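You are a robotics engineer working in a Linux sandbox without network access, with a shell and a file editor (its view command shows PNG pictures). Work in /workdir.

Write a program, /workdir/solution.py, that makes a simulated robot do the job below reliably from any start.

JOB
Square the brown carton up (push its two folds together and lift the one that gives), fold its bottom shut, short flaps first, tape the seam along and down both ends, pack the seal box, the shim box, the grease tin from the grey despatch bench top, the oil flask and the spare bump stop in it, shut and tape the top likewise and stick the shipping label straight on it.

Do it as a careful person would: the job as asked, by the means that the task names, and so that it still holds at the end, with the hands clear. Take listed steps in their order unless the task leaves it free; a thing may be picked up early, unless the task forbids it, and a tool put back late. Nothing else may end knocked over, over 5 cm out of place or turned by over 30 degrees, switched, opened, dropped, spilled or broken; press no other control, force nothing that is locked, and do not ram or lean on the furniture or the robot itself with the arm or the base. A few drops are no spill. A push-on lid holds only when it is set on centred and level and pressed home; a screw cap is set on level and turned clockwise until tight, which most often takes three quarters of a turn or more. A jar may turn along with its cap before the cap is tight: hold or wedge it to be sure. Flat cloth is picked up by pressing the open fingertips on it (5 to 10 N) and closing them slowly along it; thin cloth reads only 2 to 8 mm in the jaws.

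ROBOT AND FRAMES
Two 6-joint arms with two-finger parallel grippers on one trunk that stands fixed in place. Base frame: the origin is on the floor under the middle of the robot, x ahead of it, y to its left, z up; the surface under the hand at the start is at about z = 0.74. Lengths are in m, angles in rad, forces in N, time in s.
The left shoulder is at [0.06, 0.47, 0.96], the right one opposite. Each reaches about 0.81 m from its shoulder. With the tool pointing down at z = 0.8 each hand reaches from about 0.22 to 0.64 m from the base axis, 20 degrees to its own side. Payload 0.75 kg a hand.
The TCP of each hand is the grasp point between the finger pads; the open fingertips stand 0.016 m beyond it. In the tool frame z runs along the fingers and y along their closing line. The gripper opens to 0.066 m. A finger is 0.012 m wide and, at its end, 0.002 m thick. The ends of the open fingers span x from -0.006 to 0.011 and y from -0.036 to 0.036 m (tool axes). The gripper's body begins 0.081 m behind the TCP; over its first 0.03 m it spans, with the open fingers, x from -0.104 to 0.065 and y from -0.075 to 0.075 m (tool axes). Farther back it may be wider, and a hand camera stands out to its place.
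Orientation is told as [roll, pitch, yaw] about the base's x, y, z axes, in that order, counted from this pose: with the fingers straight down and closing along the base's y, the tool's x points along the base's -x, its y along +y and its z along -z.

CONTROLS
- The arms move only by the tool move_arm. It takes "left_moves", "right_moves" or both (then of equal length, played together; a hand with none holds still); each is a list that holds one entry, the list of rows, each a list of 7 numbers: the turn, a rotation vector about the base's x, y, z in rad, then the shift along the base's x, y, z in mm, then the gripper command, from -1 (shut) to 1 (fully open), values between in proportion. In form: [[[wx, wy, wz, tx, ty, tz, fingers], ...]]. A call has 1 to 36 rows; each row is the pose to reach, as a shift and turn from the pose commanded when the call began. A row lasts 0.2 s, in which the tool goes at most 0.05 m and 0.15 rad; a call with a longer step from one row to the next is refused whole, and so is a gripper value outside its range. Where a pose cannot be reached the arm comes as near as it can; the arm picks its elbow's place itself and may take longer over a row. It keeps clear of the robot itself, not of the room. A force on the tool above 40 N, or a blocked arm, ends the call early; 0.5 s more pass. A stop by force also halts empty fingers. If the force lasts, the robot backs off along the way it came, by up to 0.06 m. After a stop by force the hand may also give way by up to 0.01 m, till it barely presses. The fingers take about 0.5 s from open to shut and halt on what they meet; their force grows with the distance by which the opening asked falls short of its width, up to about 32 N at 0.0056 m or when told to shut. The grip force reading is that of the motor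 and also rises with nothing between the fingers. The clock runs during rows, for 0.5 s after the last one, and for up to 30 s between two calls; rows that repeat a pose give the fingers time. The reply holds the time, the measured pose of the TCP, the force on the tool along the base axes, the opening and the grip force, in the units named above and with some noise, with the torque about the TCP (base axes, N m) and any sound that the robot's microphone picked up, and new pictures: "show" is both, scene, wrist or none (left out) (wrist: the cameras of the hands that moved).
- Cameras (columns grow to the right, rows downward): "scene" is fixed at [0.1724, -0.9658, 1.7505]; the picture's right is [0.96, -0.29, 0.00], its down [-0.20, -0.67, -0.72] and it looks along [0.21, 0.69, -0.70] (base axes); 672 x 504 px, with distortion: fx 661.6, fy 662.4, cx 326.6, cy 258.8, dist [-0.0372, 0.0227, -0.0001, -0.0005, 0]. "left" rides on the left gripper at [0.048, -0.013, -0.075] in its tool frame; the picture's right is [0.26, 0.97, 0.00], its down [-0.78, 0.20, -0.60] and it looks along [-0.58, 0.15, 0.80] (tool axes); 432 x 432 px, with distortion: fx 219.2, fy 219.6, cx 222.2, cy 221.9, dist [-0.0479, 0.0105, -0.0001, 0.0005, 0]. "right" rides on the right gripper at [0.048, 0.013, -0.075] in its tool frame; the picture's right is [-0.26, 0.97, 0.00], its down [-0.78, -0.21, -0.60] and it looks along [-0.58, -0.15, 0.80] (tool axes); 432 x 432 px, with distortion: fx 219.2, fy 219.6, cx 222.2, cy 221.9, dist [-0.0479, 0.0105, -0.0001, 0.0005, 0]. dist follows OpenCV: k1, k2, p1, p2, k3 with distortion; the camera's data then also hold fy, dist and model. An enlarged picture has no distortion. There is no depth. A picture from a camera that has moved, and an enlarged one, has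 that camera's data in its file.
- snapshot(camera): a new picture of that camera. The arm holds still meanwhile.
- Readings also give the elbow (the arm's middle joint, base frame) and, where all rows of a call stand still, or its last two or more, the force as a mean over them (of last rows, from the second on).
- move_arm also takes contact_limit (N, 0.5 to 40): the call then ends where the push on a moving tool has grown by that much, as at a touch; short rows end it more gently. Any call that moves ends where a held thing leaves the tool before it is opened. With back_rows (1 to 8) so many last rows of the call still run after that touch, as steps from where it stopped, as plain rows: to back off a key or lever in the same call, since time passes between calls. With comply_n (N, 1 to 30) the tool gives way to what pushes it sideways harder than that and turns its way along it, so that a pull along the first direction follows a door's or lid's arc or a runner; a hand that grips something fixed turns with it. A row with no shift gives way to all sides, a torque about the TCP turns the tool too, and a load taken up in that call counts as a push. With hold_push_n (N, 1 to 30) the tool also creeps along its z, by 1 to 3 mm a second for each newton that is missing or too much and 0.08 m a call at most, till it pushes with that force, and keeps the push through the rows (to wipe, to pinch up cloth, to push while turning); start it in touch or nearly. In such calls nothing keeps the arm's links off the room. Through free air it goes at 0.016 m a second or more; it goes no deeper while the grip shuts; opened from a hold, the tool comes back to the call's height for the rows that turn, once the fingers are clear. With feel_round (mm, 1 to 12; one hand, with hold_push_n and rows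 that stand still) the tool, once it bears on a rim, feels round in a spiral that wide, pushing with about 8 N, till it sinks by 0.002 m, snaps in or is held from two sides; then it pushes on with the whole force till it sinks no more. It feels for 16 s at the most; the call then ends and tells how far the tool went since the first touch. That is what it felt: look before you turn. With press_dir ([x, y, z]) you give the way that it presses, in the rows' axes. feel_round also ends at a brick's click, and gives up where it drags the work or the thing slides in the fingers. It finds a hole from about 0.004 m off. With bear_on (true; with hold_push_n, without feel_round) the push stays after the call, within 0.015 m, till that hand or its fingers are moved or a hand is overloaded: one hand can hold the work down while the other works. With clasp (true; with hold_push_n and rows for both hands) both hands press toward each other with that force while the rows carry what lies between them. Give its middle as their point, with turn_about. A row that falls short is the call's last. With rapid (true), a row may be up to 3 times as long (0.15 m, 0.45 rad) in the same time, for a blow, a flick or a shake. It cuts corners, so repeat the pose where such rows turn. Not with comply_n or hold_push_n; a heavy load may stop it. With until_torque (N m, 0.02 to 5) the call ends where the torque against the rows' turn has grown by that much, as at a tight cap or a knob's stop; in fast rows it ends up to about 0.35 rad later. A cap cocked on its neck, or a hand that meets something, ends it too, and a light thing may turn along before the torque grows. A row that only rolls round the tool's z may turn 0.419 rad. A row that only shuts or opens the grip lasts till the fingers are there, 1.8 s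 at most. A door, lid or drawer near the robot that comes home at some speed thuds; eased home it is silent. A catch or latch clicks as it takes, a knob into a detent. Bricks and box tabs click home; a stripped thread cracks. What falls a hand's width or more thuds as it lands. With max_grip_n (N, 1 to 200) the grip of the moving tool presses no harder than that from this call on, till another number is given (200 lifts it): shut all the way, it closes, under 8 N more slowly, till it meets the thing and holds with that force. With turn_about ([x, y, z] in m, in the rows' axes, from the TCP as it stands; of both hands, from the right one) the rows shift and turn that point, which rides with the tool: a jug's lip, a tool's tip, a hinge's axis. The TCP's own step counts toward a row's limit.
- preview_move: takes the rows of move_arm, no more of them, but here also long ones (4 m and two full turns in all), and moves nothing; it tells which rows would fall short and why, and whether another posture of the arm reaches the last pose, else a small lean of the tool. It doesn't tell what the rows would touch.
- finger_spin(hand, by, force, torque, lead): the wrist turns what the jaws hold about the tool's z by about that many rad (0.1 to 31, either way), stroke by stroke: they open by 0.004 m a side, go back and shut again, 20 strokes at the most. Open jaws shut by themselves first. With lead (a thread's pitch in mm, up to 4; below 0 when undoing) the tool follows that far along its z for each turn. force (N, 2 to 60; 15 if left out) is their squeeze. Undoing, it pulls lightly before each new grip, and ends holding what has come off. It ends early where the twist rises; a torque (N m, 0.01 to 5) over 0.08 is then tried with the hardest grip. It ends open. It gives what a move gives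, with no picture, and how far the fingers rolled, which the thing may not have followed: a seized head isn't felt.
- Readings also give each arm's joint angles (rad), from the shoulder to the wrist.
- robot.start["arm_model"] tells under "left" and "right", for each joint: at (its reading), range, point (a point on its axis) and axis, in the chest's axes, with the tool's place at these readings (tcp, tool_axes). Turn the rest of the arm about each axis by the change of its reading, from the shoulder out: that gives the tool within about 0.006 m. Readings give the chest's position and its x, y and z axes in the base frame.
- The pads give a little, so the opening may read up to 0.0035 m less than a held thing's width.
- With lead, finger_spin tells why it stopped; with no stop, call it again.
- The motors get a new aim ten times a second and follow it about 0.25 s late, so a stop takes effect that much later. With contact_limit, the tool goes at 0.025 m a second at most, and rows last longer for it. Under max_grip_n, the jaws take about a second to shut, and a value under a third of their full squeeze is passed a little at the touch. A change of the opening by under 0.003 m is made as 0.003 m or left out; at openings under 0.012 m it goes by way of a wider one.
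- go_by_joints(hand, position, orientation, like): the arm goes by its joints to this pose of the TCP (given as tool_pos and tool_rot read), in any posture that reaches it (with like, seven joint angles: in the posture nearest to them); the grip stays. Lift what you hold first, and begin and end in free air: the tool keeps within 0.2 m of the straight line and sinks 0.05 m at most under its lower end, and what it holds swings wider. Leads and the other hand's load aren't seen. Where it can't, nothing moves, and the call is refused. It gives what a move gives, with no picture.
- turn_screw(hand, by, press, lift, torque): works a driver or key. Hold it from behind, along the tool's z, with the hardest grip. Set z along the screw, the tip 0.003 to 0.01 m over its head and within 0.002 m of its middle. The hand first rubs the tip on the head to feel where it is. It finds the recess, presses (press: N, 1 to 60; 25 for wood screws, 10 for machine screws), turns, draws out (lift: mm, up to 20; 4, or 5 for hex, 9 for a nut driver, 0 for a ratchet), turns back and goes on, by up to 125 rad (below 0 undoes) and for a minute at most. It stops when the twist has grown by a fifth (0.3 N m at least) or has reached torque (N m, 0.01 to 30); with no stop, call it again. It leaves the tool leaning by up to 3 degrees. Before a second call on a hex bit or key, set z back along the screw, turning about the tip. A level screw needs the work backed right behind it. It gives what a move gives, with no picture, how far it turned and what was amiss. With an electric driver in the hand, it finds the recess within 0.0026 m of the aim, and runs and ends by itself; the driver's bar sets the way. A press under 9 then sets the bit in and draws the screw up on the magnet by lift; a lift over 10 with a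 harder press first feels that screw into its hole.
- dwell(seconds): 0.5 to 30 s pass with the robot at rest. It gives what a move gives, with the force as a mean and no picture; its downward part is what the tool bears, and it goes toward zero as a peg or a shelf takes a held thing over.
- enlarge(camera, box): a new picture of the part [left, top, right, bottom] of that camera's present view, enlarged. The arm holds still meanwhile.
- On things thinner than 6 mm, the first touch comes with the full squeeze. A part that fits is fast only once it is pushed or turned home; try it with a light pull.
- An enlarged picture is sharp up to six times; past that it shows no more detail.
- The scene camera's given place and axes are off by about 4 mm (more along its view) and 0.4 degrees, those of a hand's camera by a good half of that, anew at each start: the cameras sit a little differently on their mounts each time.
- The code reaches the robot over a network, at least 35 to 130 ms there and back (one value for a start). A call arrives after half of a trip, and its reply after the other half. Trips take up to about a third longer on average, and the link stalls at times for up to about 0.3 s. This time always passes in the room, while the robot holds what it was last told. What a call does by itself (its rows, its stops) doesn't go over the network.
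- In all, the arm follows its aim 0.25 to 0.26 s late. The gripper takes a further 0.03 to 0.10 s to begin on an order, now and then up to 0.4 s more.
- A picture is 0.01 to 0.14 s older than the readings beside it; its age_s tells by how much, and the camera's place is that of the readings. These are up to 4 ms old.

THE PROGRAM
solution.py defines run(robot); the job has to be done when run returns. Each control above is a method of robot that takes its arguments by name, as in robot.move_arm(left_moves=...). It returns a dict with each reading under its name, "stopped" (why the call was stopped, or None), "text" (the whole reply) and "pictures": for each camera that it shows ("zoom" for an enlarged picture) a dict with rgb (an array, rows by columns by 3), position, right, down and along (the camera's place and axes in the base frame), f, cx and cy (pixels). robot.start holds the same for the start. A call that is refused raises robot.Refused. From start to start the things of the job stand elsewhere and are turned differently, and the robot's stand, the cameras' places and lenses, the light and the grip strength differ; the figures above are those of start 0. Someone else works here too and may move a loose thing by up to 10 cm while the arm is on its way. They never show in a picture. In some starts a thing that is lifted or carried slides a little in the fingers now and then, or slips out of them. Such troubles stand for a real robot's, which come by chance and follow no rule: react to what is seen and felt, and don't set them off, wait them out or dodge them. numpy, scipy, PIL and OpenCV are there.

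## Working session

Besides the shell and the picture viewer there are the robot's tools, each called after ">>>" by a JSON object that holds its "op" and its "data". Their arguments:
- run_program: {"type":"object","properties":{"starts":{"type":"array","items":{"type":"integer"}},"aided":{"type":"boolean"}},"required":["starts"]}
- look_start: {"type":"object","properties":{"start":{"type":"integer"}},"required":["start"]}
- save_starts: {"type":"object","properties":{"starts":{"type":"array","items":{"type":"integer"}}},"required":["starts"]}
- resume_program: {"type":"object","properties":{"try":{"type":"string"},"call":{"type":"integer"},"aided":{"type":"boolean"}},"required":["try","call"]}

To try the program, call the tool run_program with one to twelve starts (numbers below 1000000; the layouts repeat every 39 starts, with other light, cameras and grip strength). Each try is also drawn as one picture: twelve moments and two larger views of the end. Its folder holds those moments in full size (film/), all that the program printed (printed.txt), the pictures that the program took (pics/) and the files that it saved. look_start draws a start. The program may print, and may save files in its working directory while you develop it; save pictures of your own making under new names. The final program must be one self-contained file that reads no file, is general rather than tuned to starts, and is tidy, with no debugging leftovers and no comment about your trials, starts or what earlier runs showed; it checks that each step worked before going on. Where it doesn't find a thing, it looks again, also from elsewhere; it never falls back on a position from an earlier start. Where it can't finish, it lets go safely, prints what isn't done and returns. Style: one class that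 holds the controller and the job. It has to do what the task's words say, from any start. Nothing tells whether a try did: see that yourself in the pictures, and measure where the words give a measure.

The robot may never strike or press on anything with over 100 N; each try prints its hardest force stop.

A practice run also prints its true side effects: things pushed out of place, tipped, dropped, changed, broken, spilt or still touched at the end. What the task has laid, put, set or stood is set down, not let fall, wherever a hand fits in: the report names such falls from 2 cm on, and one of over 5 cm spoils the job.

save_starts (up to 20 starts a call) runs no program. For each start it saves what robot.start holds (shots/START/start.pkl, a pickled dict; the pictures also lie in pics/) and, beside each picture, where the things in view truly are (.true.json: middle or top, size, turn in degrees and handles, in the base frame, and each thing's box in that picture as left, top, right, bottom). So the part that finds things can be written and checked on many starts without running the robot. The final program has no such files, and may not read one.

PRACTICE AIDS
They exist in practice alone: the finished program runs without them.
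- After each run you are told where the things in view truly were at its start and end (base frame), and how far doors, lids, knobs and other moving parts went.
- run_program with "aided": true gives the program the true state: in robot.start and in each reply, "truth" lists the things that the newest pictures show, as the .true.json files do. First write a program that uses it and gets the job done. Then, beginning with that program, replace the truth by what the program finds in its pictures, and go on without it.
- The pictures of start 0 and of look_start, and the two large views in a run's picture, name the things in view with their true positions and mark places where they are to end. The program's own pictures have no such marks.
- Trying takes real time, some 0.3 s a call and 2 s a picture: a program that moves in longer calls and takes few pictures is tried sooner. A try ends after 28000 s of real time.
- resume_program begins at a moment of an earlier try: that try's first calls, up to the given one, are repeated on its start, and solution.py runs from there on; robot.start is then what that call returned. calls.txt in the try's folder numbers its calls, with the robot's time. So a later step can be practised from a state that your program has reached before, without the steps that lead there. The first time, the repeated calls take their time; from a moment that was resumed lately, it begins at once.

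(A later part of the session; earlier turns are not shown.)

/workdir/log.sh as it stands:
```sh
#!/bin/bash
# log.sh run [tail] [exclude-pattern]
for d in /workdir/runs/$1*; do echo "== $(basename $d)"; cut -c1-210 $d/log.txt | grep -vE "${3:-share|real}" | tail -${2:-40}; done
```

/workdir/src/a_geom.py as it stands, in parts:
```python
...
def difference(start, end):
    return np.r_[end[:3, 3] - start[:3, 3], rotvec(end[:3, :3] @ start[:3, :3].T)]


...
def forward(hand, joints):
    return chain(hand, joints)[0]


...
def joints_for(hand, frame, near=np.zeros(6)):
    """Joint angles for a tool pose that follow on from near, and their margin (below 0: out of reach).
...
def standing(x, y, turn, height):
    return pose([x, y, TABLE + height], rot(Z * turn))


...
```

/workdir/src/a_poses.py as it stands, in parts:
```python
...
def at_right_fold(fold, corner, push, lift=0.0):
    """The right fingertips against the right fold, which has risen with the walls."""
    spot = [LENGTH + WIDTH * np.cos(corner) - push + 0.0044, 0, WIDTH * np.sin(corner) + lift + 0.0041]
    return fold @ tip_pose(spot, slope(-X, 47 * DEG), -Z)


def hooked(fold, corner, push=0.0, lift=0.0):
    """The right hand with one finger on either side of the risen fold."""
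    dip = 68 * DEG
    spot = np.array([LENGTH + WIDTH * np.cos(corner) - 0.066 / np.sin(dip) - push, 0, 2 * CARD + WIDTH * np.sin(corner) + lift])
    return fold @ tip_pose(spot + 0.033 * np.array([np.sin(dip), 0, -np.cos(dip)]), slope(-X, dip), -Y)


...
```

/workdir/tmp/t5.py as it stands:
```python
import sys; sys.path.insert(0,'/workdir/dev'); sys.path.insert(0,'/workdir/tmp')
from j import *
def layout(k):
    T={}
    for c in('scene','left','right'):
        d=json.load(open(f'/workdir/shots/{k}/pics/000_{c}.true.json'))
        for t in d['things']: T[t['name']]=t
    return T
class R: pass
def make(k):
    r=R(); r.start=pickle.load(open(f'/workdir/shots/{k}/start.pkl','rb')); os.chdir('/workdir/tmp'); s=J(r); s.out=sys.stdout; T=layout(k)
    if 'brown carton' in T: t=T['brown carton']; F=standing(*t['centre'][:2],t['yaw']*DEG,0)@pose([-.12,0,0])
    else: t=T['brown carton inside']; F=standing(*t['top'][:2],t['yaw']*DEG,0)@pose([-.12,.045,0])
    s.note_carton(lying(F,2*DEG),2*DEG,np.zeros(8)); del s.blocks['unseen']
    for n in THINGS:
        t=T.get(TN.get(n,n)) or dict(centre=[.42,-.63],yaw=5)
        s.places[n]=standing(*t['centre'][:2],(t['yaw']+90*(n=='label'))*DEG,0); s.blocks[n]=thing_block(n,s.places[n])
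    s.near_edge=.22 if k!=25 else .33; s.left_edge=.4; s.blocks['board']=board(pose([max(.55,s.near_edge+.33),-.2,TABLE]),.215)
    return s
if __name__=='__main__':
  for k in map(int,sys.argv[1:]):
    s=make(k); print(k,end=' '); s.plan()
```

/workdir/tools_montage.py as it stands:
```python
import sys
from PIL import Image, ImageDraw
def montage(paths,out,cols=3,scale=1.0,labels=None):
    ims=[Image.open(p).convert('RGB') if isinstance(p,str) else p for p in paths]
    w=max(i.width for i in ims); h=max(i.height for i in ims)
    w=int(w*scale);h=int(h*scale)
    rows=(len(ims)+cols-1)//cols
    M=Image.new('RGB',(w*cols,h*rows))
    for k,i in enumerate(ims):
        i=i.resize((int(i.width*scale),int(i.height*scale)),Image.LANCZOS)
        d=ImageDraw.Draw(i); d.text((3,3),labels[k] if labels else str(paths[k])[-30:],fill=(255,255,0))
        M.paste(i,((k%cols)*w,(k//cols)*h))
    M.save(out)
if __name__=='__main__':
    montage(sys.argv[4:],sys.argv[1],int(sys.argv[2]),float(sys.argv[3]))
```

>>> {"op": "resume_program", "data": {"try": "096_start7", "call": 183, "aided": true}}

```text
start 7: the program ran to its end; ended at 437 s after 114 calls; force stops 0; side effects: none; picture: runs/097_start7/film.png
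truly, at the start (base frame, m): brown carton middle [0.444, -0.126, 0.742], turned -92.0 degrees; seal box middle [0.276, 0.214, 0.756], turned -94.0 degrees; brown carton inside top [0.399, -0.125, 0.828], turned -92.0 degrees; shim box middle [0.239, 0.03, 0.751], turned -119.0 degrees; grease tin middle [0.24, -0.174, 0.753], turned 69.0 degrees; oil flask middle [0.383, 0.125, 0.755], turned 79.0 degrees; spare bump stop middle [0.251, -0.049, 0.76], turned -81.0 degrees; shipping label middle [0.516, 0.103, 0.815], turned -103.0 degrees; brown carton back wall middle [0.439, -0.296, 0.752], turned to 178.0 degrees (shut 90.0, open 0.0); brown carton back bottom flap middle [0.346, -0.293, 0.752], turned to 0.0 degrees (shut 90.0, open 0.0); brown carton back top flap middle [0.533, -0.298, 0.752], turned to 0.0 degrees (shut 90.0, open 0.0); brown carton front bottom flap middle [0.35, -0.123, 0.742], turned to 0.0 degrees (shut 90.0, open 0.0); brown carton left wall middle [0.445, -0.091, 0.749], turned to 2.0 degrees (shut 90.0, open 0.0); label feeder middle [0.541, 0.098, 0.777], turned -103.0 degrees; brown carton left bottom flap middle [0.355, -0.088, 0.749], turned to 0.0 degrees (shut 90.0, open 0.0); brown carton front top flap middle [0.538, -0.129, 0.742], turned to 0.0 degrees (shut 90.0, open 0.0)
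truly, at the end (base frame, m): brown carton middle [0.38, -0.106, 0.742], turned -73.0 degrees; brown carton inside top [0.337, -0.119, 0.828], turned -73.0 degrees; shim box middle [0.256, 0.294, 0.751], turned -126.0 degrees; grease tin middle [0.62, 0.312, 0.753], turned 128.0 degrees; oil flask middle [0.501, 0.298, 0.755], turned 157.0 degrees; shipping label middle [0.516, 0.103, 0.815], turned -103.0 degrees; brown carton back bottom flap middle [0.339, -0.296, 0.751], turned to 0.2 degrees (shut 90.0, open 0.0); brown carton left wall middle [0.369, -0.073, 0.749], turned to 2.0 degrees (shut 90.0, open 0.0); brown carton left bottom flap middle [0.283, -0.099, 0.749], turned to 0.1 degrees (shut 90.0, open 0.0); brown carton left top flap middle [0.455, -0.047, 0.749], turned to 0.1 degrees (shut 90.0, open 0.0); brown carton front bottom flap middle [0.29, -0.134, 0.742], turned to 0.1 degrees (shut 90.0, open 0.0); brown carton back wall middle [0.429, -0.269, 0.752], turned to 178.0 degrees (shut 90.0, open 0.0); brown carton front top flap middle [0.469, -0.079, 0.742], turned to 0.1 degrees (shut 90.0, open 0.0); label feeder middle [0.541, 0.098, 0.777], turned -103.0 degrees; brown carton back top flap middle [0.519, -0.242, 0.751], turned to 0.2 degrees (shut 90.0, open 0.0); red tape gun middle [0.412, -0.631, 0.769], turned -3.0 degrees
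truly, parts that move: brown carton back wall turns from 90 (shut) to 0 (open) degrees: 178 at the start, 170.6 to 178 on the way, 178 at the end; brown carton back bottom flap turns from 90 (shut) to 0 (open) degrees: 0 at the start, 0 to 0.2 on the way, 0.2 at the end; brown carton back top flap turns from 90 (shut) to 0 (open) degrees: 0 at the start, 0 to 0.2 on the way, 0.2 at the end; brown carton front bottom flap turns from 90 (shut) to 0 (open) degrees: 0 at the start, 0 to 0.1 on the way, 0.1 at the end; brown carton left wall turns from 90 (shut) to 0 (open) degrees: 2 at the start, 2 to 9.4 on the way, 2 at the end; brown carton left bottom flap turns from 90 (shut) to 0 (open) degrees: 0 at the start, 0 to 0.1 on the way, 0.1 at the end; brown carton front top flap turns from 90 (shut) to 0 (open) degrees: 0 at the start, 0 to 0.3 on the way, 0.1 at the end; brown carton left top flap turns from 90 (shut) to 0 (open) degrees: 0 at the start, 0 to 0.1 on the way, 0.1 at the end
```

```bash
cd /workdir; ./log.sh 097_start7 70 "share|real|film" | cut -c1-150
```

```text
== 097_start7
[183 290] TRIAL 68 38 0.018
[189 300] down th 2.0 178.0 z None 0.752 [-17.  -0.   1.] [427.   4.   3.] [[0, 2, 11], [1, 1, 3]]
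[191 302] 6N th 2.1 177.9 z None 0.752 [-4. -6.  1.] [413.   3.   3.] [[-24, -5, 9], [15, 10, -4]]
[193 304] 6N th 3.0 177.0 z None 0.767 [-4. -6.  1.] [413.   4.  23.] [[-22, -4, 8], [13, 9, -8]]
[195 306] 10N th 9.0 171.0 z None 0.772 [-4. -6.  1.] [412.   2.  23.] [[-18, -1, -3], [16, 4, -2]]
[204 317] locate [ 0.418 -0.228] -74 err [ 0.  3. -1. -0.] moved [ 3.  0. -0.] th 2/2 [1 0 0 1] [0 0 0 0 0 0 0 0]
[204 317] TRIAL 68 80 0.018
[209 327] down th 2.0 178.0 z 0.742 0.752 [-21.   1.   0.] [425.  -4.  -1.] [[0, 0, 8], [0, 2, 5]]
[211 330] 6N th 2.0 178.0 z 0.742 0.752 [-10.  -3.   0.] [412.  -4.  -1.] [[-25, -5, 10], [8, 1, -5]]
[213 331] 6N th 2.0 178.0 z 0.748 0.766 [-9. -3.  0.] [412.  -3.  19.] [[-20, -5, 9], [9, 3, -7]]
[215 333] 10N th 2.0 178.0 z 0.748 0.766 [-9. -2.  1.] [412.  -3.  20.] [[-18, -1, -2], [13, -2, -3]]
[217 334] 14N th 9.3 170.7 z 0.743 0.773 [-9. -2.  1.] [411.  -3.  19.] [[-14, 1, -3], [21, 3, -2]]
[226 346] locate [ 0.417 -0.225] -75 err [-0.  3. -1. -0.] moved [-1.  3. -1.] th 2/2 [ 1  0 -1  1] [0 0 0 0 0 0 0 0]
[226 346] TRIAL 58 38 0.018
[232 357] down th 2.0 178.0 z 0.742 0.752 [-18.   2.   1.] [425.  -1.   3.] [[-14, -6, 11], [-6, -12, 8]]
[234 359] 6N th 2.0 178.0 z 0.742 0.752 [-5.  1.  2.] [412.   3.   3.] [[-19, -4, 10], [14, 9, -7]]
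[236 361] 6N th 2.0 178.0 z 0.748 0.768 [-5.  1.  2.] [411.   2.  26.] [[-20, -4, 8], [15, 10, -6]]
[238 362] 10N th 9.4 170.6 z 0.742 0.774 [-4.  1.  3.] [411.   2.  25.] [[-13, 1, 0], [15, 3, -2]]
[247 374] locate [ 0.416 -0.224] -74 err [ 0.  3. -1. -0.] moved [-2.  1.  0.] th 2/2 [ 2  0 -1  1] [0 0 0 0 0 0 0 0]
[247 374] TRIAL 58 80 0.018
[253 385] down th 2.0 178.0 z 0.742 0.752 [-18.  -1.   2.] [427.  -5.  -1.] [[-15, -6, 16], [0, -4, 9]]
[255 387] 6N th 2.0 178.0 z 0.742 0.752 [-5.  2.  2.] [416.  -2.  -1.] [[-23, -4, 12], [11, 9, -4]]
[257 389] 6N th 2.0 178.0 z 0.747 0.765 [-4.  3.  2.] [416.  -2.  18.] [[-19, -3, 11], [8, -2, -6]]
[259 390] 10N th 2.1 177.9 z 0.748 0.766 [-3.  2.  3.] [414.  -2.  19.] [[-8, 1, 0], [15, 9, -5]]
[261 392] 14N th 2.0 178.0 z 0.742 0.752 [  9. -26.  11.] [357.   3.  20.] [[1, -1, -4], [0, 3, -3]]
[263 393] 18N th 2.0 178.0 z 0.742 0.752 [ 17. -26.  17.] [348.   2.  20.] [[5, 2, -6], [0, 3, 0]]
[265 395] 22N th 2.0 178.0 z 0.742 0.752 [ 22. -32.  21.] [334.   2.  20.] [[2, 0, -5], [1, 2, 1]]
[267 396] 26N th 2.0 178.0 z 0.742 0.752 [ 25. -39.  24.] [319.  -0.  19.] [[-1, 0, -7], [1, 1, 2]]
[276 409] locate [ 0.414 -0.182] -72 err [ 0.  2. -1. -0.] moved [-2. 42.  2.] th 2/2 [ 2  0 -1  1] [0 0 0 0 0 0 0 0]
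[276 409] TRIAL 68 55 0.018
[282 420] down th 2.0 178.0 z None 0.752 [-20.   0.   1.] [427.  -1.   2.] [[-3, -1, 9], [-1, -5, 6]]
[284 423] 6N th 2.0 178.0 z None 0.752 [-8. -5.  1.] [410.   2.   2.] [[-20, -4, 7], [10, 8, -3]]
[286 424] 6N th 2.0 178.0 z None 0.764 [-8. -5.  1.] [410.   0.  20.] [[-19, -4, 6], [8, 9, -7]]
[288 426] 10N th 8.3 171.7 z None 0.77 [-8. -4.  1.] [410.  -0.  20.] [[-21, -2, -2], [16, 9, -4]]
[297 437] locate [ 0.405 -0.185] -73 err [ 0.  3. -1. -0.] moved [-9. -3. -1.] th 2/2 [2 0 0 1] [0 0 0 0 0 0 0 0]
```

```bash
cd /workdir; for s in 1 2 13 4; do echo == $s; awk '/CK clear/{f=1} f{print} /CK stand/{exit}' runs/095_start$s/log.txt | grep -vE "share" | sed -E 's/the force on the tool passed its limit//; s/\(the readings.*\[/[/' | cut -c1-190 | head -26; done
```

```text
== 1
[174 258] CK clear 174 real 138
[187 277] locate [ 0.389 -0.133] -90 err [-2. -2. -1. -0.] moved [19. -8.  0.] th 2/2 [0 0 0 0] [0 0 0 0 0 0 0 0]
[199 293] locate [ 0.379 -0.125] -90 err [-2. -2. -1. -0.] moved [ 9. -0.  0.] th 2/2 [0 0 0 0] [0 0 0 0 0 0 0 0]
[219 326] locate [ 0.38  -0.132] -90 err [-2. -2. -1. -0.] moved [  0. -11.  -0.] th 2/2 [0 1 0 0] [0 0 0 0 0 0 0 0]
[239 359] locate [ 0.38  -0.141] -90 err [-2. -2. -1. -0.] moved [ -0. -13.   0.] th 2/2 [0 1 0 0] [0 0 0 0 0 0 0 0]
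[251 375] locate [ 0.378 -0.133] -90 err [-2. -2. -1. -0.] moved [ 8. -8.  0.] th 2/2 [0 1 0 0] [0 0 0 0 0 0 0 0]
[272 408] locate [ 0.378 -0.13 ] -89 err [-2. -2. -1. -0.] moved [ 1. -1.  1.] th 19/19 [0 1 0 1] [0 0 0 0 0 0 0 0]
[288 450] locate [ 0.384 -0.011] -89 err [-2. -2.  0. -0.] moved [ 7. 53. -0.] th 93/93 [0 1 0 1] [0 0 0 0 0 0 0 0]
[289 452] CK square 289 real 191
[306 483] locate [ 0.372 -0.013] -88 err [-2. -2. -0. -0.] moved [-12.  -2.   1.] th 90/90 [0 1 0 1] [0 0 0 0 1 0 0 0]
[307 485] CK stand 307 real 31
== 2
[167 263] CK clear 167 real 147
[179 282] locate [ 0.39  -0.172] -90 err [ 0.  4. -1. -0.] moved [20. -7.  0.] th 2/2 [0 0 0 0] [0 0 0 0 0 0 0 0]
[191 298] locate [ 0.379 -0.167] -90 err [ 0.  4. -1. -0.] moved [ 9. -2. -0.] th 2/2 [1 0 0 0] [0 0 0 0 0 0 0 0]
[212 332] locate [ 0.38  -0.176] -90 err [ 0.  4. -1.  0.] moved [  1. -13.  -0.] th 2/2 [3 0 0 0] [0 0 0 0 0 0 0 0]
[233 366] locate [ 0.382 -0.186] -91 err [-0.  4. -1. -0.] moved [  2. -15.  -0.] th 2/2 [4 0 1 0] [0 0 0 0 0 0 0 0]
[238 377]   press_along 0.2775 L [ 0.374 -0.01   0.765] e[ 6. -8. -6.] F[-13  23  22] o0.0655 R [ 0.373 -0.294  0.77 ] e[ 5. -1. -1.] F[-10  -7  18] o0.0658
[245 382] locate [ 0.374 -0.17 ] -90 err [-0.  4. -1.  0.] moved [ 4. -5.  0.] th 2/2 [4 0 1 0] [0 0 0 0 0 0 0 0]
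[265 415] locate [ 0.378 -0.166] -88 err [-0.  4. -1.  0.] moved [ 3. -0.  1.] th 20/20 [4 0 1 0] [0 0 0 0 0 0 0 0]
[281 457] locate [ 0.376 -0.043] -88 err [-0.  5.  0. -0.] moved [-0. 58. -0.] th 93/93 [3 0 0 0] [0 0 0 0 0 0 0 0]
[282 459] CK square 282 real 195
[298 488] locate [ 0.367 -0.044] -87 err [ 1.  4. -0.  0.] moved [-9. -1.  2.] th 90/90 [0 0 0 0] [0 0 0 0 0 0 0 0]
[299 490] CK stand 299 real 33
== 13
[149 240] CK clear 149 real 118
[162 260] locate [ 0.352 -0.193] -97 err [-3. -0. -1.  0.] moved [ 11. -10.   1.] th 2/2 [0 0 0 0] [0 0 0 0 0 0 0 0]
[184 295] locate [ 0.352 -0.198] -97 err [-3. -1. -1.  0.] moved [-1. -9.  0.] th 2/2 [0 1 0 1] [0 0 0 0 0 0 0 0]
[197 319] text stopped in row 5 (right hand):  at 40 N (the readings are from after the stop); the commanded pose is now the measured one
[197 319] RECOVER a move was stopped (stopped in row 5 (right hand):  at 40 N ['attempt', 'square', 'open_blank', 'move', 'play']
[197 319] L [0.387 0.02  0.754] e[0. 0. 0.] F[4 0 0] o0.0660 R [ 0.345 -0.31   0.912] e[0. 0. 0.] F[ 3 -4 -2] o0.0660
[205 330] locate [ 0.332 -0.175] -98 err [-3. -2. -2.  0.] moved [-20.  23.  -2.] th 30/30 [ 5  3 -2  1] [1 0 0 0 0 0 0 0]
[212 350] text stopped in row 12 (right hand):  at 40 N (the readings are from after the stop); the commanded pose is now the measured one
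[212 350] RECOVER a move was stopped (stopped in row 12 (right hand):  at 40 N ['attempt', 'square', 'overbend', 'move', 'play']
[212 350] L [0.381 0.174 0.937] e[0. 0. 0.] F[-2  2 -1] o0.0660 R [ 0.355 -0.072  0.874] e[0. 0. 0.] F[5 4 5] o0.0660
[220 361] locate [ 0.35 -0.08] -100 err [-5. -8.  7.  0.] moved [18. 94. -2.] th 82/83 [-5 -1  0 -2] [ 1  0 -1  0  0  0 -5  9]
[221 363] CK square 221 real 132
[229 383] RECOVER the carton is not between the hands ['attempt', 'stand_up', 'carry', 'check']
[229 383] L [0.389 0.036 0.9  ] e[13.  5. -2.] F[-4  8  3] o0.0656 R [ 0.355 -0.214  0.897] e[12. -3.  2.] F[-3 -6  6] o0.0000
[239 398] locate [ 0.337 -0.07 ] -79 err [-3. -2. -0.  0.] moved [-13.  10.  17.] th 85/85 [ 0 -1  1  2] [ 1  0  1  0  0  0 -3  9]
[240 400] CK stand 240 real 40
== 4
[178 264] CK clear 178 real 147
[191 284] locate [ 0.39 -0.36] -102 err [-3. -1. -1. -0.] moved [ 20. -55. -12.] th 2/2 [0 0 0 0] [0 0 0 0 0 0 0 0]
[204 304] locate [ 0.388 -0.337] -100 err [-3. -1. -1. -0.] moved [ 18. -32. -10.] th 2/2 [0 0 0 1] [0 0 0 0 0 0 0 0]
[217 324] locate [ 0.386 -0.323] -99 err [-3. -1. -1. -0.] moved [ 16. -18.  -9.] th 2/2 [0 0 0 1] [0 0 0 0 0 0 0 0]
[230 344] locate [ 0.379 -0.313] -99 err [-3. -0. -1. -0.] moved [ 9. -8. -9.] th 2/2 [1 1 1 1] [0 0 0 0 0 0 0 0]
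[230 344] RECOVER the flat carton could not be slid to its place ['attempt', 'square', 'drag']
[230 344] L [ 0.321 -0.133  0.979] e[-2. -4. -3.] F[-5  8 -1] o0.0659 R [ 0.272 -0.465  0.977] e[-1.  3.  1.] F[ 6 -3  0] o0.0659
[238 354] locate [ 0.379 -0.313] -99 err [-3. -1. -1. -0.] moved [ 0. -0.  0.] th 2/2 [3 2 1 0] [0 0 0 0 0 0 0 0]
[251 374] locate [ 0.376 -0.31 ] -99 err [-3. -1. -1. -0.] moved [ 6. -5. -9.] th 2/2 [3 2 1 1] [0 0 0 0 0 0 0 0]
[264 393] locate [ 0.376 -0.306] -99 err [-3. -1. -1. -0.] moved [ 6. -1. -9.] th 2/2 [3 2 1 1] [0 0 0 0 0 0 0 0]
[277 413] locate [ 0.379 -0.304] -98 err [-3. -1. -1. -0.] moved [ 9.  1. -8.] th 2/2 [3 2 1 1] [0 0 0 0 0 0 0 0]
[290 432] locate [ 0.379 -0.304] -98 err [-3. -0. -1. -0.] moved [ 9.  1. -8.] th 2/2 [3 2 1 1] [0 0 0 0 0 0 0 0]
[290 432] RECOVER the flat carton could not be slid to its place ['attempt', 'square', 'drag']
[290 432] L [ 0.314 -0.129  0.985] e[-9.  0.  2.] F[-8 14 -4] o0.0659 R [ 0.272 -0.466  0.975] e[-1.  2. -2.] F[ 6 -3 -1] o0.0659
[298 443] locate [ 0.379 -0.304] -98 err [-3. -1. -1. -0.] moved [ 0. -0. -0.] th 2/2 [3 2 0 0] [0 0 0 0 0 0 0 0]
[311 462] locate [ 0.376 -0.305] -97 err [-3. -1. -1. -0.] moved [ 6. -0. -7.] th 2/2 [3 2 1 1] [0 0 0 0 0 0 0 0]
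[324 482] locate [ 0.376 -0.304] -97 err [-3. -1. -1. -0.] moved [ 6.  1. -7.] th 2/2 [3 2 1 1] [0 0 0 0 0 0 0 0]
[337 501] locate [ 0.375 -0.305] -96 err [-3. -1. -1. -0.] moved [ 5. -0. -6.] th 2/2 [3 3 1 1] [0 0 0 0 0 0 0 0]
[342 512]   open_blank 0.3999 L [ 0.403 -0.094  0.764] e[ 6.  1. 11.] F[-18  22  13] o0.0643 R [ 0.354 -0.512  0.76 ] e[ 0. -1.  1.] F[ 6 -5 -7] o0.0659
[357 532] locate [ 0.376 -0.295] -96 err [-3. -1. -1. -0.] moved [1. 6. 0.] th 2/2 [3 3 1 1] [0 0 0 0 0 0 0 0]
[369 549] locate [ 0.375 -0.301] -91 err [-3. -1. -1. -0.] moved [ 5.  4. -1.] th 2/2 [3 3 1 1] [0 0 0 0 0 0 0 0]
[387 575] locate [ 0.387 -0.287] -89 err [-3. -1. -1. -0.] moved [13. 13.  2.] th 2/2 [3 2 0 1] [0 0 0 0 0 0 0 0]
[392 586]   press_along 0.2669 L [ 0.382 -0.154  0.769] e[ 14. -12.  -2.] F[-11  21  13] o0.0659 R [ 0.374 -0.43   0.768] e[ 6.  4. -3.] F[-16  -4  30] o0.0659
[399 593] locate [ 0.381 -0.301] -92 err [-3. -1. -1. -0.] moved [11.  4. -2.] th 2/2 [3 2 0 1] [0 0 0 0 0 0 0 0]
[411 609] locate [ 0.38  -0.303] -92 err [-3. -1. -1.  0.] moved [10.  2. -2.] th 2/2 [3 2 0 1] [0 0 0 0 0 0 0 0]
[416 620] text stopped in row 6 (left hand):  at 40 N (the readings are from after the stop); the commanded pose is now the measured one
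```

```bash
cd /workdir; cat src/e_bench.py
```

```text
    # ------------------------------------------------------------ the bench and the places for the work

    def survey(self):
        """Finds the carton, the bench's edges, the leaflet's board and everything else."""
        views = self.overview()
        self.calibrate(views)
        maps, grid, _ = self.above(views, ["card", "grey", "light"], TABLE, (0.12, -0.6), (0.85, 0.6), 0.004)
        top, step = np.maximum(maps["card"], maps["grey"]), [1, 1, 1, -1, -1, -1]
        self.near_edge = grid[np.convolve(top[:70, 25:200].mean(axis=1), step, "valid").argmax() + 3, 0, 0]
        self.left_edge = grid[0, np.convolve(top[50:120, 190:].mean(axis=0), step, "valid").argmin() + 193, 1]
        foot = match({name: maps[name][90:, :225] for name in maps}, grid[90:, :225], BOARD, np.arange(-15, 16, 2) * DEG)[1]
        self.blocks["board"] = board(foot, 0.215)
        for name in THINGS:
            if self.find_near(name, views, pose([0.45, -0.6 if name == "tape gun" else 0.1, TABLE]), 0.35) is None:
                self.spot(name)
        del self.blocks["unseen"]

    def sweep(self, poses, points):
        """Balls that cover these hand poses and carton points, and the arms' least margin."""
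        middles, radii, least = [np.reshape(points, (-1, 3))], [np.full(np.size(points) // 3, 0.005)], np.inf
        for hand, frame in poses:
            joints, margin = joints_for(hand, frame)
            balls = arm_balls(hand, joints)
            middles, radii, least = middles + [balls[0]], radii + [balls[1]], min(least, margin)
        return np.concatenate(middles), np.concatenate(radii), least

    def best_place(self, places, needs, fixed=("label", "tape gun", "board", "stand")):
        """The first of the places where the work has room and is within reach, else the one that comes nearest to it."""
        best = -np.inf, None, None
        for place in places:
            middles, radii, margin = self.sweep(*needs(place))
            gap = min((block_gap(self.blocks[name], middles) - radii).min() for name in fixed)
            merit = min(gap, margin / 7, 0.02)
            if merit > best[0] + 0.001:
                best = merit, place, (middles, radii)
            if merit >= 0.02:
                break
        return best[1:]

    def places_near(self, x, y, degrees, height, turns):
        """Frames on the bench about a wanted one, nearest first."""
        steps = product((0, 0.02, 0.04, -0.02), np.arange(-0.18, 0.07, 0.02), turns)
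        steps = sorted(steps, key=lambda step: np.linalg.norm(np.array(step) * [1.3, 1, 0.003]))
        return [standing(x + dx, y + dy, (degrees + turn) * DEG, height) for dx, dy, turn in steps]

    def plan(self):
        """Chooses the places for squaring, taping and packing, and notes what part of the bench they take."""

        def clasps(frames, spot, tilt, roll=1):
            return [(hand, at_end_wall(hand, frame, spot, tilt * DEG, 0.03, roll)) for frame in frames for hand in SIDE]

        def squaring(fold):
            poses = [("left", at_left_fold(fold, -0.01, 0, dip * DEG)) for dip in (51, 66)] + [("left", on_blank("left", fold))]
            poses += [("right", at_right_fold(fold, 0, -0.015)), ("right", hooked(fold, 20 * DEG, -0.02)), ("right", hooked(fold, 137 * DEG))]
            way, spot = standing_up(lying(fold, np.pi / 2))
            points = [carton_points(lying(fold, corner), corner) for corner in np.array([2, 135]) * DEG]
            return poses + clasps(way[::2], spot, 0, -1) + clasps(way[-1:], spot, 20, -1), points

        def taping(low):
            poses, held = [], gun_grasp(GUN_LEAN)
            for carton in (low, shifted(low, FLAP[0] * Z - CARD * Z)):
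                poses += [(hand, round_flap(hand, carton)) for hand in SIDE]
                poses += [(hand, on(hand, carton, degrees)) for hand in SIDE
                          for on, degrees in ((on_short_flap, 0), (on_short_flap, 150), (on_long_flap, 0), (on_long_flap, 55), (on_long_flap, 90))]
                poses += [("left", beside_seam(carton, 0)), ("right", gun_frame(carton, 0.14, 0, 90) @ held)]
                poses += [("right", gun_frame(carton, x, z, dip) @ held) for x, z, dip in ((0.14, 0.1, 90), (-0.15, 0, 35), (-0.16, 0, 56))]
            gun = [apply(gun_frame(low, x, 0, dip), GUN_BALLS[:, :3] + [0.02, 0.04, 0]) for x, dip in ((0.14, 90), (-0.16, 56))]
            return poses, np.concatenate([carton_points(low, flaps=np.r_[OPEN, SHUT]), *gun])

        def packing(carton):
            poses = [("left", frame) for name in SLOTS for frame in into_slot(carton, name)[3::4]]
            way, spot = turning_over(carton, carton)
            poses += clasps(way[-1:], spot, -25, -1) + clasps(way[7:8], spot, 0, -1)
            return poses, carton_points(carton, flaps=np.r_[OPEN, SHUT])

        edge = self.near_edge
        self.fold_place, first = self.best_place(self.places_near(max(0.37, edge + 0.11), 0.04, -90, 0, (0, 8, -8, 16, -16)), squaring)
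        self.work_place, second = self.best_place(self.places_near(max(0.35, edge + 0.12), -0.1, -38, ON_END, (0, 8, -8, -16)), taping)
        self.pack_place, third = self.best_place(self.places_near(max(0.35, edge + 0.13), -0.05, -75, ON_END, (0, 6, -8, -16)), packing)
        stood = standing_up(lying(self.fold_place, np.pi / 2))[0][-1]
        points = [carton_points(lying(fold, 0.03), 0.03) for fold in self.drag_way()]
        points += [carton_points(blend(*ends, share)) for ends in ((stood, self.work_place), (self.pack_place, self.work_place))
                   for share in (0, 0.3, 0.6)]
        middles, radii = (np.concatenate(parts) for parts in zip(first, second, third, self.sweep([], points)[:2]))
        low = middles[:, 2] - radii < TABLE + 0.05
        self.taken = middles[low, :2], radii[low]

    def spare_room(self, name, place):
        """How far an item at this place is from the part of the bench that the work takes."""
        middles, radii = self.taken
        frame, half = thing_block(name, place)
        return (block_gap((frame, half), np.c_[middles, np.full(len(radii), frame[2, 3])]) - radii).min()

    # ------------------------------------------------------------ items

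    def merit(self, hand, frame, blocks):
        """How well a hand can get to a pose among blocks: its least gap or joint margin, in m, up to 12 mm."""
        joints, margin = self.posture(hand, frame)
        if margin < 0.05:
            return -1
        middles, radii = arm_balls(hand, joints_for(hand, frame)[0])
        gap = min((block_gap(block, middles) - radii).min() for block in blocks)
        over = min(self.posture(hand, way, joints)[1] for way in (frame @ pose(-0.04 * Z), leaned(hand, shifted(frame, 0.06 * Z))))
        return min(gap, (margin - 0.05) / 24, over / 5, 0.012) if over > 0 else -1

    def around(self, name, **instead):
        """The blocks round a thing; the hands' fingertips may come down to the bench and to flat card."""
        blocks = {**self.blocks, **instead}
        return [(shifted(frame, -0.01 * Z), half) if other == "bench" or other == "carton" and min(half) < 0.01 else (frame, half)
                for other, (frame, half) in blocks.items() if other != name]

    def grasps(self, name, hand, place, leans, blocks):
        """Usable tool poses round an item at this place, the most fitting first."""
        length, width, height, _ = THINGS[name]
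        middle = np.array([-0.008 * (name == "oil flask"), 0, height / 2])
        home = bearing(place[:3, 3] - shoulder(hand)) - bearing(place[:, 0])
        turns = home + np.arange(0, 360, 20) * DEG if length == width else np.array([0, np.pi])
        found = []
        for lean, tilt, turn in product(leans, (0, 12, -12) if length != width else [0], turns):
            grasp = pose(middle, rot(Z * turn) @ hand_axes(lean, tilt)) @ pose(-FINGERTIP)
            merit = self.merit(hand, place @ grasp, blocks)
            if merit > -0.002:
                found.append((merit - 2e-4 * (abs(lean - leans[0]) + abs(tilt)) - 1e-3 * abs(wrap(turn - home)), grasp))
        return [grasp for _, grasp in sorted(found, key=lambda entry: -entry[0])]

    def packing_grasps(self, name, place, offsets=(0, 10, -10, 20, -20)):
        """Grasps by which an item can be set level into the carton when that stands ready for packing."""
        blocks = self.around(name, carton=carton_block(self.pack_place, np.pi / 2, np.r_[OPEN, SHUT]))
        return self.grasps(name, "left", place, SLOTS[name][1] + np.array(offsets), blocks)

    def unmoved(self, name, hand):
        """Whether the hand's camera shows a thing about where it was; if not, it is looked for."""
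        place = self.places[name]
        if self.find_near(name, [self.picture(hand)], place, 0.02, 10) is None:
            self.spot(name)
            return False
        return np.abs(difference(place, self.places[name]) * [1, 1, 0, 0, 0, 0.07]).max() < 0.009

    def pick(self, name, hand, choose, force):
        """Grips a thing by the grasp that choose gives for its place, with looks on the way down."""
        for _ in range(5):
            grasp = choose(self.places[name])
            self.travel(grip={hand: 1}, **{hand: leaned(hand, self.places[name] @ grasp @ pose(-0.09 * Z))})
            if self.unmoved(name, hand):
                self.move(free=[hand], **{hand: self.places[name] @ grasp @ pose(-0.04 * Z)})
                self.settle(hand)
                if self.unmoved(name, hand):
                    break
        else:
            raise Trouble(f"the {name} is not where it was seen")
        self.move(speed=0.05, **{hand: [self.places[name] @ grasp @ pose(-back * Z) for back in (0.035, 0)]})
        if self.offset(hand)[2] > 0.008:
            raise Trouble(f"a finger came down on the {name}")
        self.move(grip={hand: -1}, rest=7, options={"max_grip_n": force})
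        self.held[hand] = name, inverse(self.tool(hand)) @ self.places[name]
        del self.blocks[name]

    def holds(self, hand):
        """Whether the jaws stand at the width of what they should hold."""
        name = self.held[hand][0]
        return -0.011 < self.opening(hand) - (0.022 if name == "tape gun" else 2 * THINGS[name][1]) < 0.005

    def take_item(self, name, hand, choose):
        """Picks an item up, after a look at how it sits between the fingers."""
        self.pick(name, hand, choose, 10)
        meant = self.held[hand][1]
        place = self.find_near(name, [self.picture(hand)], self.places[name], 0.02, 20)
        self.blocks.pop(name, None)
        if place is not None:
            self.held[hand] = name, inverse(self.tool(hand)) @ place
        if not self.holds(hand) or np.linalg.norm((self.held[hand][1] - meant)[:3, 3]) > 0.015:
            self.release(hand)
            raise Trouble(f"the {name} was not gripped properly")
        self.move(speed=0.1, free=[hand], **{hand: self.raised(hand, 0.07)})

    def release(self, hand, gap=0.008):
        """Opens the jaws a little, and notes where the thing now stands."""
        name, frame = self.held.pop(hand)
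        place = self.tool(hand) @ frame
        self.places[name] = standing(*place[:2, 3], bearing(place[:, 0]), 0)
        self.blocks[name] = thing_block(name, self.places[name])
        self.move(grip={hand: min(1.0, (self.opening(hand) + gap + 0.002) / 0.033 - 1)}, rest=3)

    def set_down(self, hand, place):
        """Sets what the hand holds down on the bench."""
        name, frame = self.held[hand]
        target = shifted(place @ inverse(frame), 0.001 * Z)
        self.travel(**{hand: leaned(hand, shifted(target, 0.07 * Z))})
        self.move(free=[hand], **{hand: shifted(target, 0.02 * Z)})
        self.move(speed=0.02, **{hand: target})
        if not self.holds(hand):
            raise Trouble(f"the {name} slipped out")
        self.release(hand, 0.016)
        self.move(free=[hand], speed=0.1, **{hand: [self.back_off(hand, 0.04), leaned(hand, shifted(self.back_off(hand, 0.04), 0.05 * Z))]})

    def ready(self, name, place):
        return self.spare_room(name, place) > 0.015 and len(self.packing_grasps(name, place)) > 0

    def parking(self, name, hand, grasp, final=True):
        """A free place for an item held by this grasp: out of the work's way if final, else just nearer to the left arm."""
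        size, blocks = THINGS[name][0], self.around(name)
        spots = level_grid((max(self.near_edge, 0.2) + size + 0.01, -0.2), (0.66, self.left_edge - size - 0.005), 0.02, TABLE).reshape(-1, 3)
        others = [block for other, block in self.blocks.items() if other not in (name, "bench")]
        free = np.min([block_gap(block, spots + 0.01 * Z) for block in others], axis=0) - size
        away = (np.linalg.norm(spots[:, None, :2] - self.taken[0], axis=2) - self.taken[1]).min(axis=1) - size
        far = np.linalg.norm((spots - shoulder("left"))[:, :2], axis=1)
        now = np.linalg.norm((self.places[name][:3, 3] - shoulder("left"))[:2])
        usable = (free > 0.012) & (away > 0.005 if final else far < now - 0.06)
        worth = np.minimum(free, 0.035) + final * np.minimum(away, 0.04) - (0.1 if final else 1) * np.abs(far - 0.35)
        for k in sorted(np.nonzero(usable)[0], key=lambda k: -worth[k])[:60]:
            home = bearing(spots[k] - shoulder(hand)) - bearing(-grasp[:, 0])
            for turn in (0, 0.7, -0.7, 1.5, -1.5, 2.3, -2.3):
                place = standing(*spots[k, :2], home + turn, 0)
                if self.merit(hand, place @ grasp, blocks) > 0.006 and (not final or self.ready(name, place)):
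                    return place
        return None

    def park(self, name):
        """Moves an item out of the work's way, or at least towards the left arm."""
        self.spot(name)
        if self.ready(name, self.places[name]):
            return
        lean = SLOTS[name][1]
        for final, (hand, leans) in product((True, False), (("left", [max(lean, 0), 10, 25, 40, 50, -20]), ("right", [45, 30, 15, 0]))):
            for grasp in self.grasps(name, hand, self.places[name], leans, self.around(name))[:4]:
                place = self.parking(name, hand, grasp, final)
                if place is not None:
                    self.withdraw(OTHER[hand])
                    self.take_item(name, hand, lambda seen: self.checked(name, hand, seen, grasp))
                    return self.set_down(hand, place)
        self.draw_out(name)

    def draw_out(self, name):
        """Draws an item that is hemmed in or too far off a little way over the bench, by a fingertip on its top."""
        place, balls = self.places[name], np.array(thing_balls(name))
        others = [block for other, block in self.blocks.items() if other not in (name, "bench")]

        def worth(step):
            middles = apply(place, balls[:, :3]) + np.array([0.2, 0.5, 1])[:, None, None] * step
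            gaps = np.min([block_gap(block, middles) - balls[:, 3] for block in others], axis=(0, 2))
            inside = min(middles[-1, :, 0].min() - self.near_edge, self.left_edge - middles[-1, :, 1].max()) - 0.035
            return np.minimum(gaps, 0.03).sum() + 10 * min(inside, 0) - 0.2 * np.linalg.norm(middles[-1].mean(axis=0) - shoulder("left"))

        step = max((0.05 * heading(angle) for angle in np.arange(0, 360, 15) * DEG), key=worth)
        top = apply(place, (THINGS[name][2] + 0.001) * Z)
        for hand, dip, aside in product(SIDE, (80, 65, 50), (0, 0.6, -0.6)):
            touch = tip_pose(top, slope(heading(bearing(top - shoulder(hand)) + aside), dip * DEG), -Z)
            if min(self.merit(hand, frame, self.around(name)) for frame in (touch, shifted(touch, step))) > 0:
                self.withdraw(OTHER[hand])
                self.press_along(grip=-1, **{hand: [touch, shifted(touch, step)]})
                self.places[name] = shifted(place, step)
                self.spot(name)
                return
        raise Trouble(f"there is no way to move the {name} aside")

    def checked(self, name, hand, place, grasp):
        if self.merit(hand, place @ grasp, self.around(name)) < -0.006:
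            raise Trouble(f"the {name} cannot be gripped as planned")
        return grasp

    def clear_bench(self):
        """Moves aside the items that are in the work's way or that could not be packed from where they are."""
        for _ in range(4):
            names = [name for name in SLOTS if not self.ready(name, self.places[name])]
            for name in sorted(names, key=lambda name: -self.places[name][1, 3]):
                with suppress(Trouble):
                    self.attempt(self.park, name, tries=1)
        for name in SLOTS:
            if self.spare_room(name, self.places[name]) < 0:
                raise Trouble(f"the {name} is still in the way")
```

```bash
cd /workdir; ls runs/095_start13/pics | awk -F_ '$1>185 && $1<260' | tr '\n' ' '; cat tmp/t27.py; cat tmp/t11.py
```

```text
189_left.json 189_left.png 191_right.json 191_right.png 192_scene.json 192_scene.png 213_left.json 213_left.png 215_right.json 215_right.png 216_scene.json 216_scene.png 236_left.json 236_left.png 238_right.json 238_right.png 239_scene.json 239_scene.png 252_left.json 252_left.png 254_right.json 254_right.png 255_scene.json 255_scene.png from t5 import *
P=pickle.load(open('plans.pkl','rb'))
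ims=[]
for k in (4,5,7,10,13,17,18,29,37,16,25,12):
    s=make(k); im=np.full((300,520,3),235,np.uint8)
    px=lambda p:np.int32(np.c_[(0.45-np.array(p)[...,1])*400,(0.8-np.array(p)[...,0])*400])
    def rect(F,h,c,t=1): cv2.polylines(im,[px(apply(F,[[a*h[0],b*h[1],0] for a,b in((1,1),(1,-1),(-1,-1),(-1,1))]))],True,c,t)
    for n in THINGS: rect(*s.blocks[n],(200,0,0) if n in('label','tape gun') else (0,120,0))
    rect(s.left_fold()@pose([.205,0,0]),[.205,.136],(150,100,30),2); rect(P[k][0]@pose([.205,0,0]),[.205,.136],(0,0,255))
    rect(P[k][1],[.1235,.0885],(200,0,200)); cv2.line(im,*px([[.183,.45],[.183,-.85]]).tolist(),(0,0,0))
    cv2.putText(im,f'{k} feeder {s.places["label"][:2,3].round(2)} gun {s.places["tape gun"][:2,3].round(2)}',(5,15),0,.45,(0,0,0)); ims.append(im)
sheet(ims,3,scale=.85)
from t5 import *
P={}
_bp=J.best_place
def bp(s,places,needs,fixed=("label","tape gun","board","stand")):
    r=_bp(s,places,needs,fixed); m,ra,mar=s.sweep(*needs(r[0])); g={n:(block_gap(s.blocks[n],m)-ra).min() for n in fixed}; n=min(g,key=g.get)
    s.info.append(f'({r[0][0,3]:.2f},{r[0][1,3]:.2f},{bearing(r[0][:,0])/DEG:.0f})'+(f' {n[:2]}{g[n]*1e3:.0f} m{mar:.2f}' if min(g[n],mar/7)<.0195 else '')); return r
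J.best_place=bp
for k in (map(int,sys.argv[1:]) if sys.argv[1:] else range(39)):
    s=make(k); s.info=[]; t=time.time(); Packer.plan(s); print(k,' | '.join(s.info),f'{time.time()-t:.0f}s'); P[k]=(s.fold_place,s.work_place,s.pack_place,dict(s.blocks))
if not sys.argv[1:]: pickle.dump(P,open('plans.pkl','wb'))
```

```bash
cd /workdir; python3 - <<'E'
import sys; sys.path.insert(0,'.')
from tools_montage import montage
import glob
fs=[glob.glob(f'runs/095_start13/pics/{n}_*.png')[0] for n in ('192','216','236','238')]+sorted(glob.glob('runs/095_start4/pics/*_scene.png'))[3:5]
montage(fs,'tmp/m1.png',3,0.75,[f[5:] for f in fs])
E
cat tmp/t5.py
```

```text
import sys; sys.path.insert(0,'/workdir/dev'); sys.path.insert(0,'/workdir/tmp')
from j import *
def layout(k):
    T={}
    for c in('scene','left','right'):
        d=json.load(open(f'/workdir/shots/{k}/pics/000_{c}.true.json'))
        for t in d['things']: T[t['name']]=t
    return T
class R: pass
def make(k):
    r=R(); r.start=pickle.load(open(f'/workdir/shots/{k}/start.pkl','rb')); os.chdir('/workdir/tmp'); s=J(r); s.out=sys.stdout; T=layout(k)
    if 'brown carton' in T: t=T['brown carton']; F=standing(*t['centre'][:2],t['yaw']*DEG,0)@pose([-.12,0,0])
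    else: t=T['brown carton inside']; F=standing(*t['top'][:2],t['yaw']*DEG,0)@pose([-.12,.045,0])
    s.note_carton(lying(F,2*DEG),2*DEG,np.zeros(8)); del s.blocks['unseen']
    for n in THINGS:
        t=T.get(TN.get(n,n)) or dict(centre=[.42,-.63],yaw=5)
        s.places[n]=standing(*t['centre'][:2],(t['yaw']+90*(n=='label'))*DEG,0); s.blocks[n]=thing_block(n,s.places[n])
    s.near_edge=.22 if k!=25 else .33; s.left_edge=.4; s.blocks['board']=board(pose([max(.55,s.near_edge+.33),-.2,TABLE]),.215)
    return s
if __name__=='__main__':
  for k in map(int,sys.argv[1:]):
    s=make(k); print(k,end=' '); s.plan()
```

View /workdir/tmp/m1.png

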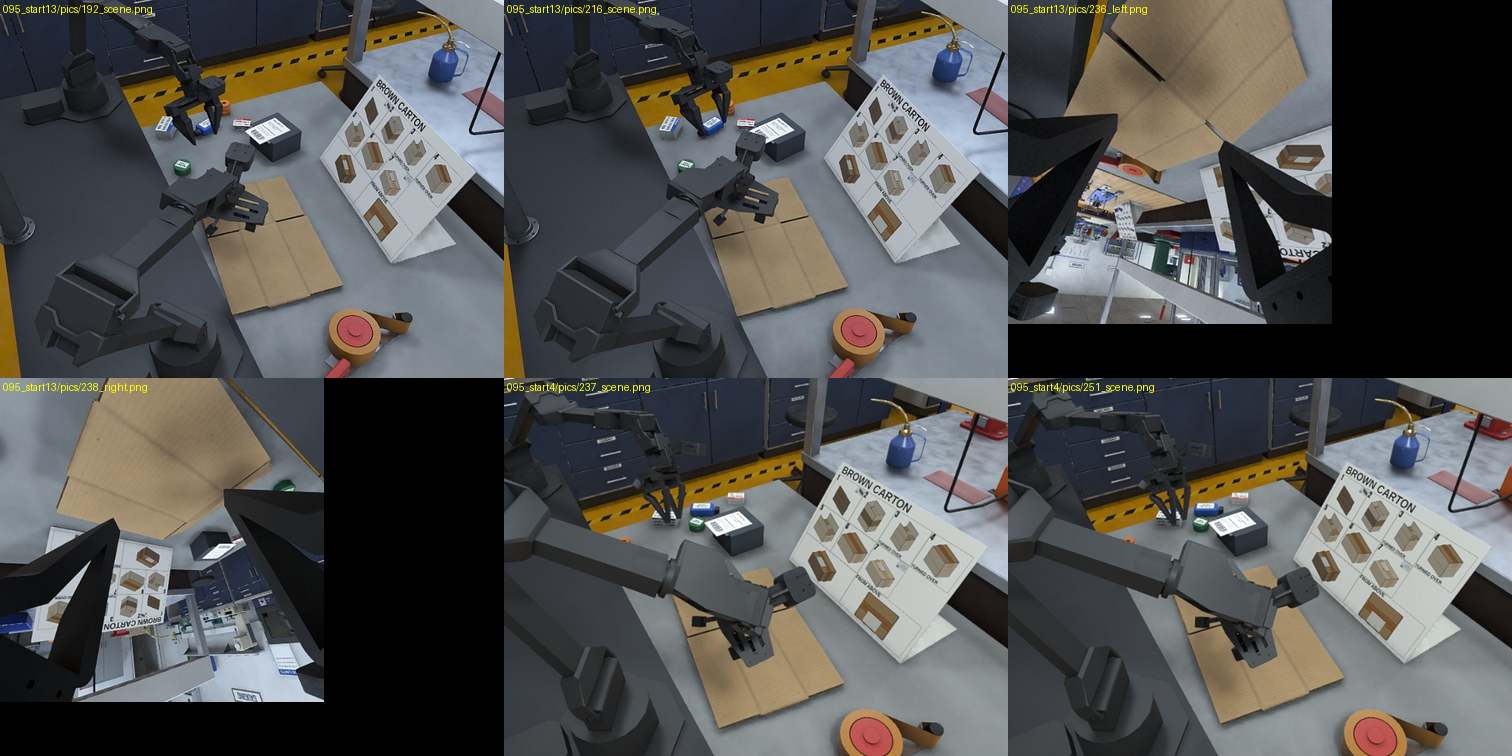

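```bash
cd /workdir; cat > tmp/t28.py <<'E'
from t5 import *
def cond(hand,q):
    Jm=np.array([difference(forward(hand,q),forward(hand,q+d))/1e-4 for d in 1e-4*np.eye(6)]).T
    return np.abs(np.linalg.inv(Jm.T)[:3])@np.array([.11,.7,.8,.15,1,.02])
for f in ((.385,.005,-97),(.37,.08,-90),(.35,-.04,-74),(.37,-.1,-90)):
    F=standing(f[0],f[1],f[2]*DEG,0); print(f)
    for d in (0,30,60,75):
        q,m=joints_for('right',at_right_fold(F,d*DEG,.008)); print(' poke',d,q.round(2),round(m,2),cond('right',q).round(0))
    for d in (20,92,115,137):
        q,m=joints_for('right',hooked(F,d*DEG)); print(' hook',d,q.round(2),round(m,2),cond('right',q).round(0))
E
cd tmp; python3 t28.py; grep -n "" ../runs/095_start13/calls.txt | sed -n '195,198p;210,213p' | cut -c1-200
```

```text
(0.385, 0.005, -97)
 poke 0 [-0.28  0.5   2.4   1.18  0.82 -2.81] 0.24 [5. 3. 5.]
 poke 30 [-0.19  0.17  2.43  1.02  0.93 -2.44] 0.61 [5. 3. 5.]
 poke 60 [ 0.04 -0.02  2.37  0.99  0.94 -2.08] 0.74 [5. 3. 6.]
 poke 75 [ 0.19 -0.04  2.31  0.99  0.89 -1.93] 0.69 [6. 4. 5.]
 hook 20 [ 0.14  0.18  2.38  0.71  0.59 -0.34] 0.39 [6. 2. 6.]
 hook 92 [0.6  0.12 1.96 0.39 0.84 0.5 ] 0.64 [6. 4. 6.]
 hook 115 [0.73 0.28 1.79 0.35 0.81 0.64] 0.61 [6. 4. 5.]
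 hook 137 [0.8  0.46 1.65 0.33 0.75 0.71] 0.55 [6. 6. 5.]
(0.37, 0.08, -90)
 poke 0 [-0.01  0.54  2.25  1.21  0.82 -2.65] 0.4 [5. 2. 4.]
 poke 30 [ 0.07  0.27  2.26  1.06  0.9  -2.31] 0.7 [6. 3. 4.]
 poke 60 [ 0.26  0.12  2.17  0.99  0.9  -1.98] 0.7 [6. 3. 5.]
 poke 75 [ 0.38  0.12  2.1   0.98  0.87 -1.83] 0.67 [6. 4. 5.]
 hook 20 [ 0.34  0.3   2.18  0.64  0.63 -0.18] 0.43 [6. 3. 5.]
 hook 92 [0.72 0.29 1.71 0.36 0.91 0.53] 0.71 [6. 5. 5.]
 hook 115 [0.83 0.45 1.51 0.32 0.92 0.67] 0.72 [6. 6. 5.]
 hook 137 [0.9  0.63 1.33 0.3  0.89 0.74] 0.59 [7. 8. 4.]
(0.35, -0.04, -74)
 poke 0 [-0.22  0.79  1.63  0.69  1.23 -2.48] 0.43 [7. 3. 4.]
 poke 30 [-0.18  0.57  1.7   0.68  1.33 -2.35] 0.65 [7. 3. 4.]
 poke 60 [-0.04  0.38  1.77  0.72  1.35 -2.19] 0.84 [7. 2. 4.]
 poke 75 [ 0.05  0.32  1.8   0.76  1.32 -2.11] 0.88 [7. 2. 4.]
 hook 20 [ 0.02  0.49  1.83  0.45  0.98 -0.55] 0.73 [7. 1. 4.]
 hook 92 [ 0.43  0.26  1.76  0.43  1.1  -0.05] 0.9 [7. 3. 5.]
 hook 115 [0.58 0.32 1.72 0.43 1.02 0.09] 0.82 [7. 4. 5.]
 hook 137 [0.7  0.44 1.68 0.45 0.91 0.16] 0.71 [7. 5. 5.]
(0.37, -0.1, -90)
 poke 0 [-0.53  0.61  2.05  0.74  1.06 -2.67] 0.38 [5. 4. 5.]
 poke 30 [-0.47  0.35  2.11  0.71  1.19 -2.49] 0.56 [5. 4. 5.]
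 poke 60 [-0.3   0.13  2.16  0.76  1.23 -2.28] 0.77 [5. 4. 5.]
 poke 75 [-0.18  0.07  2.18  0.8   1.2  -2.17] 0.88 [5. 3. 5.]
 hook 20 [-0.22  0.28  2.22  0.53  0.81 -0.62] 0.61 [6. 3. 5.]
 hook 92 [0.3  0.03 2.08 0.45 0.97 0.05] 0.77 [6. 3. 6.]
 hook 115 [0.48 0.13 2.01 0.45 0.87 0.21] 0.67 [6. 3. 6.]
 hook 137 [0.6  0.28 1.94 0.47 0.75 0.28] 0.55 [6. 3. 5.]
195:195 315.4 s move_arm
196:196 317.2 s move_arm
197:197 318.7 s move_arm
198:198 320.9 s move_arm
210:210 344.8 s move_arm
211:211 347.2 s move_arm
212:212 350.2 s move_arm
213:213 352.4 s move_arm
```

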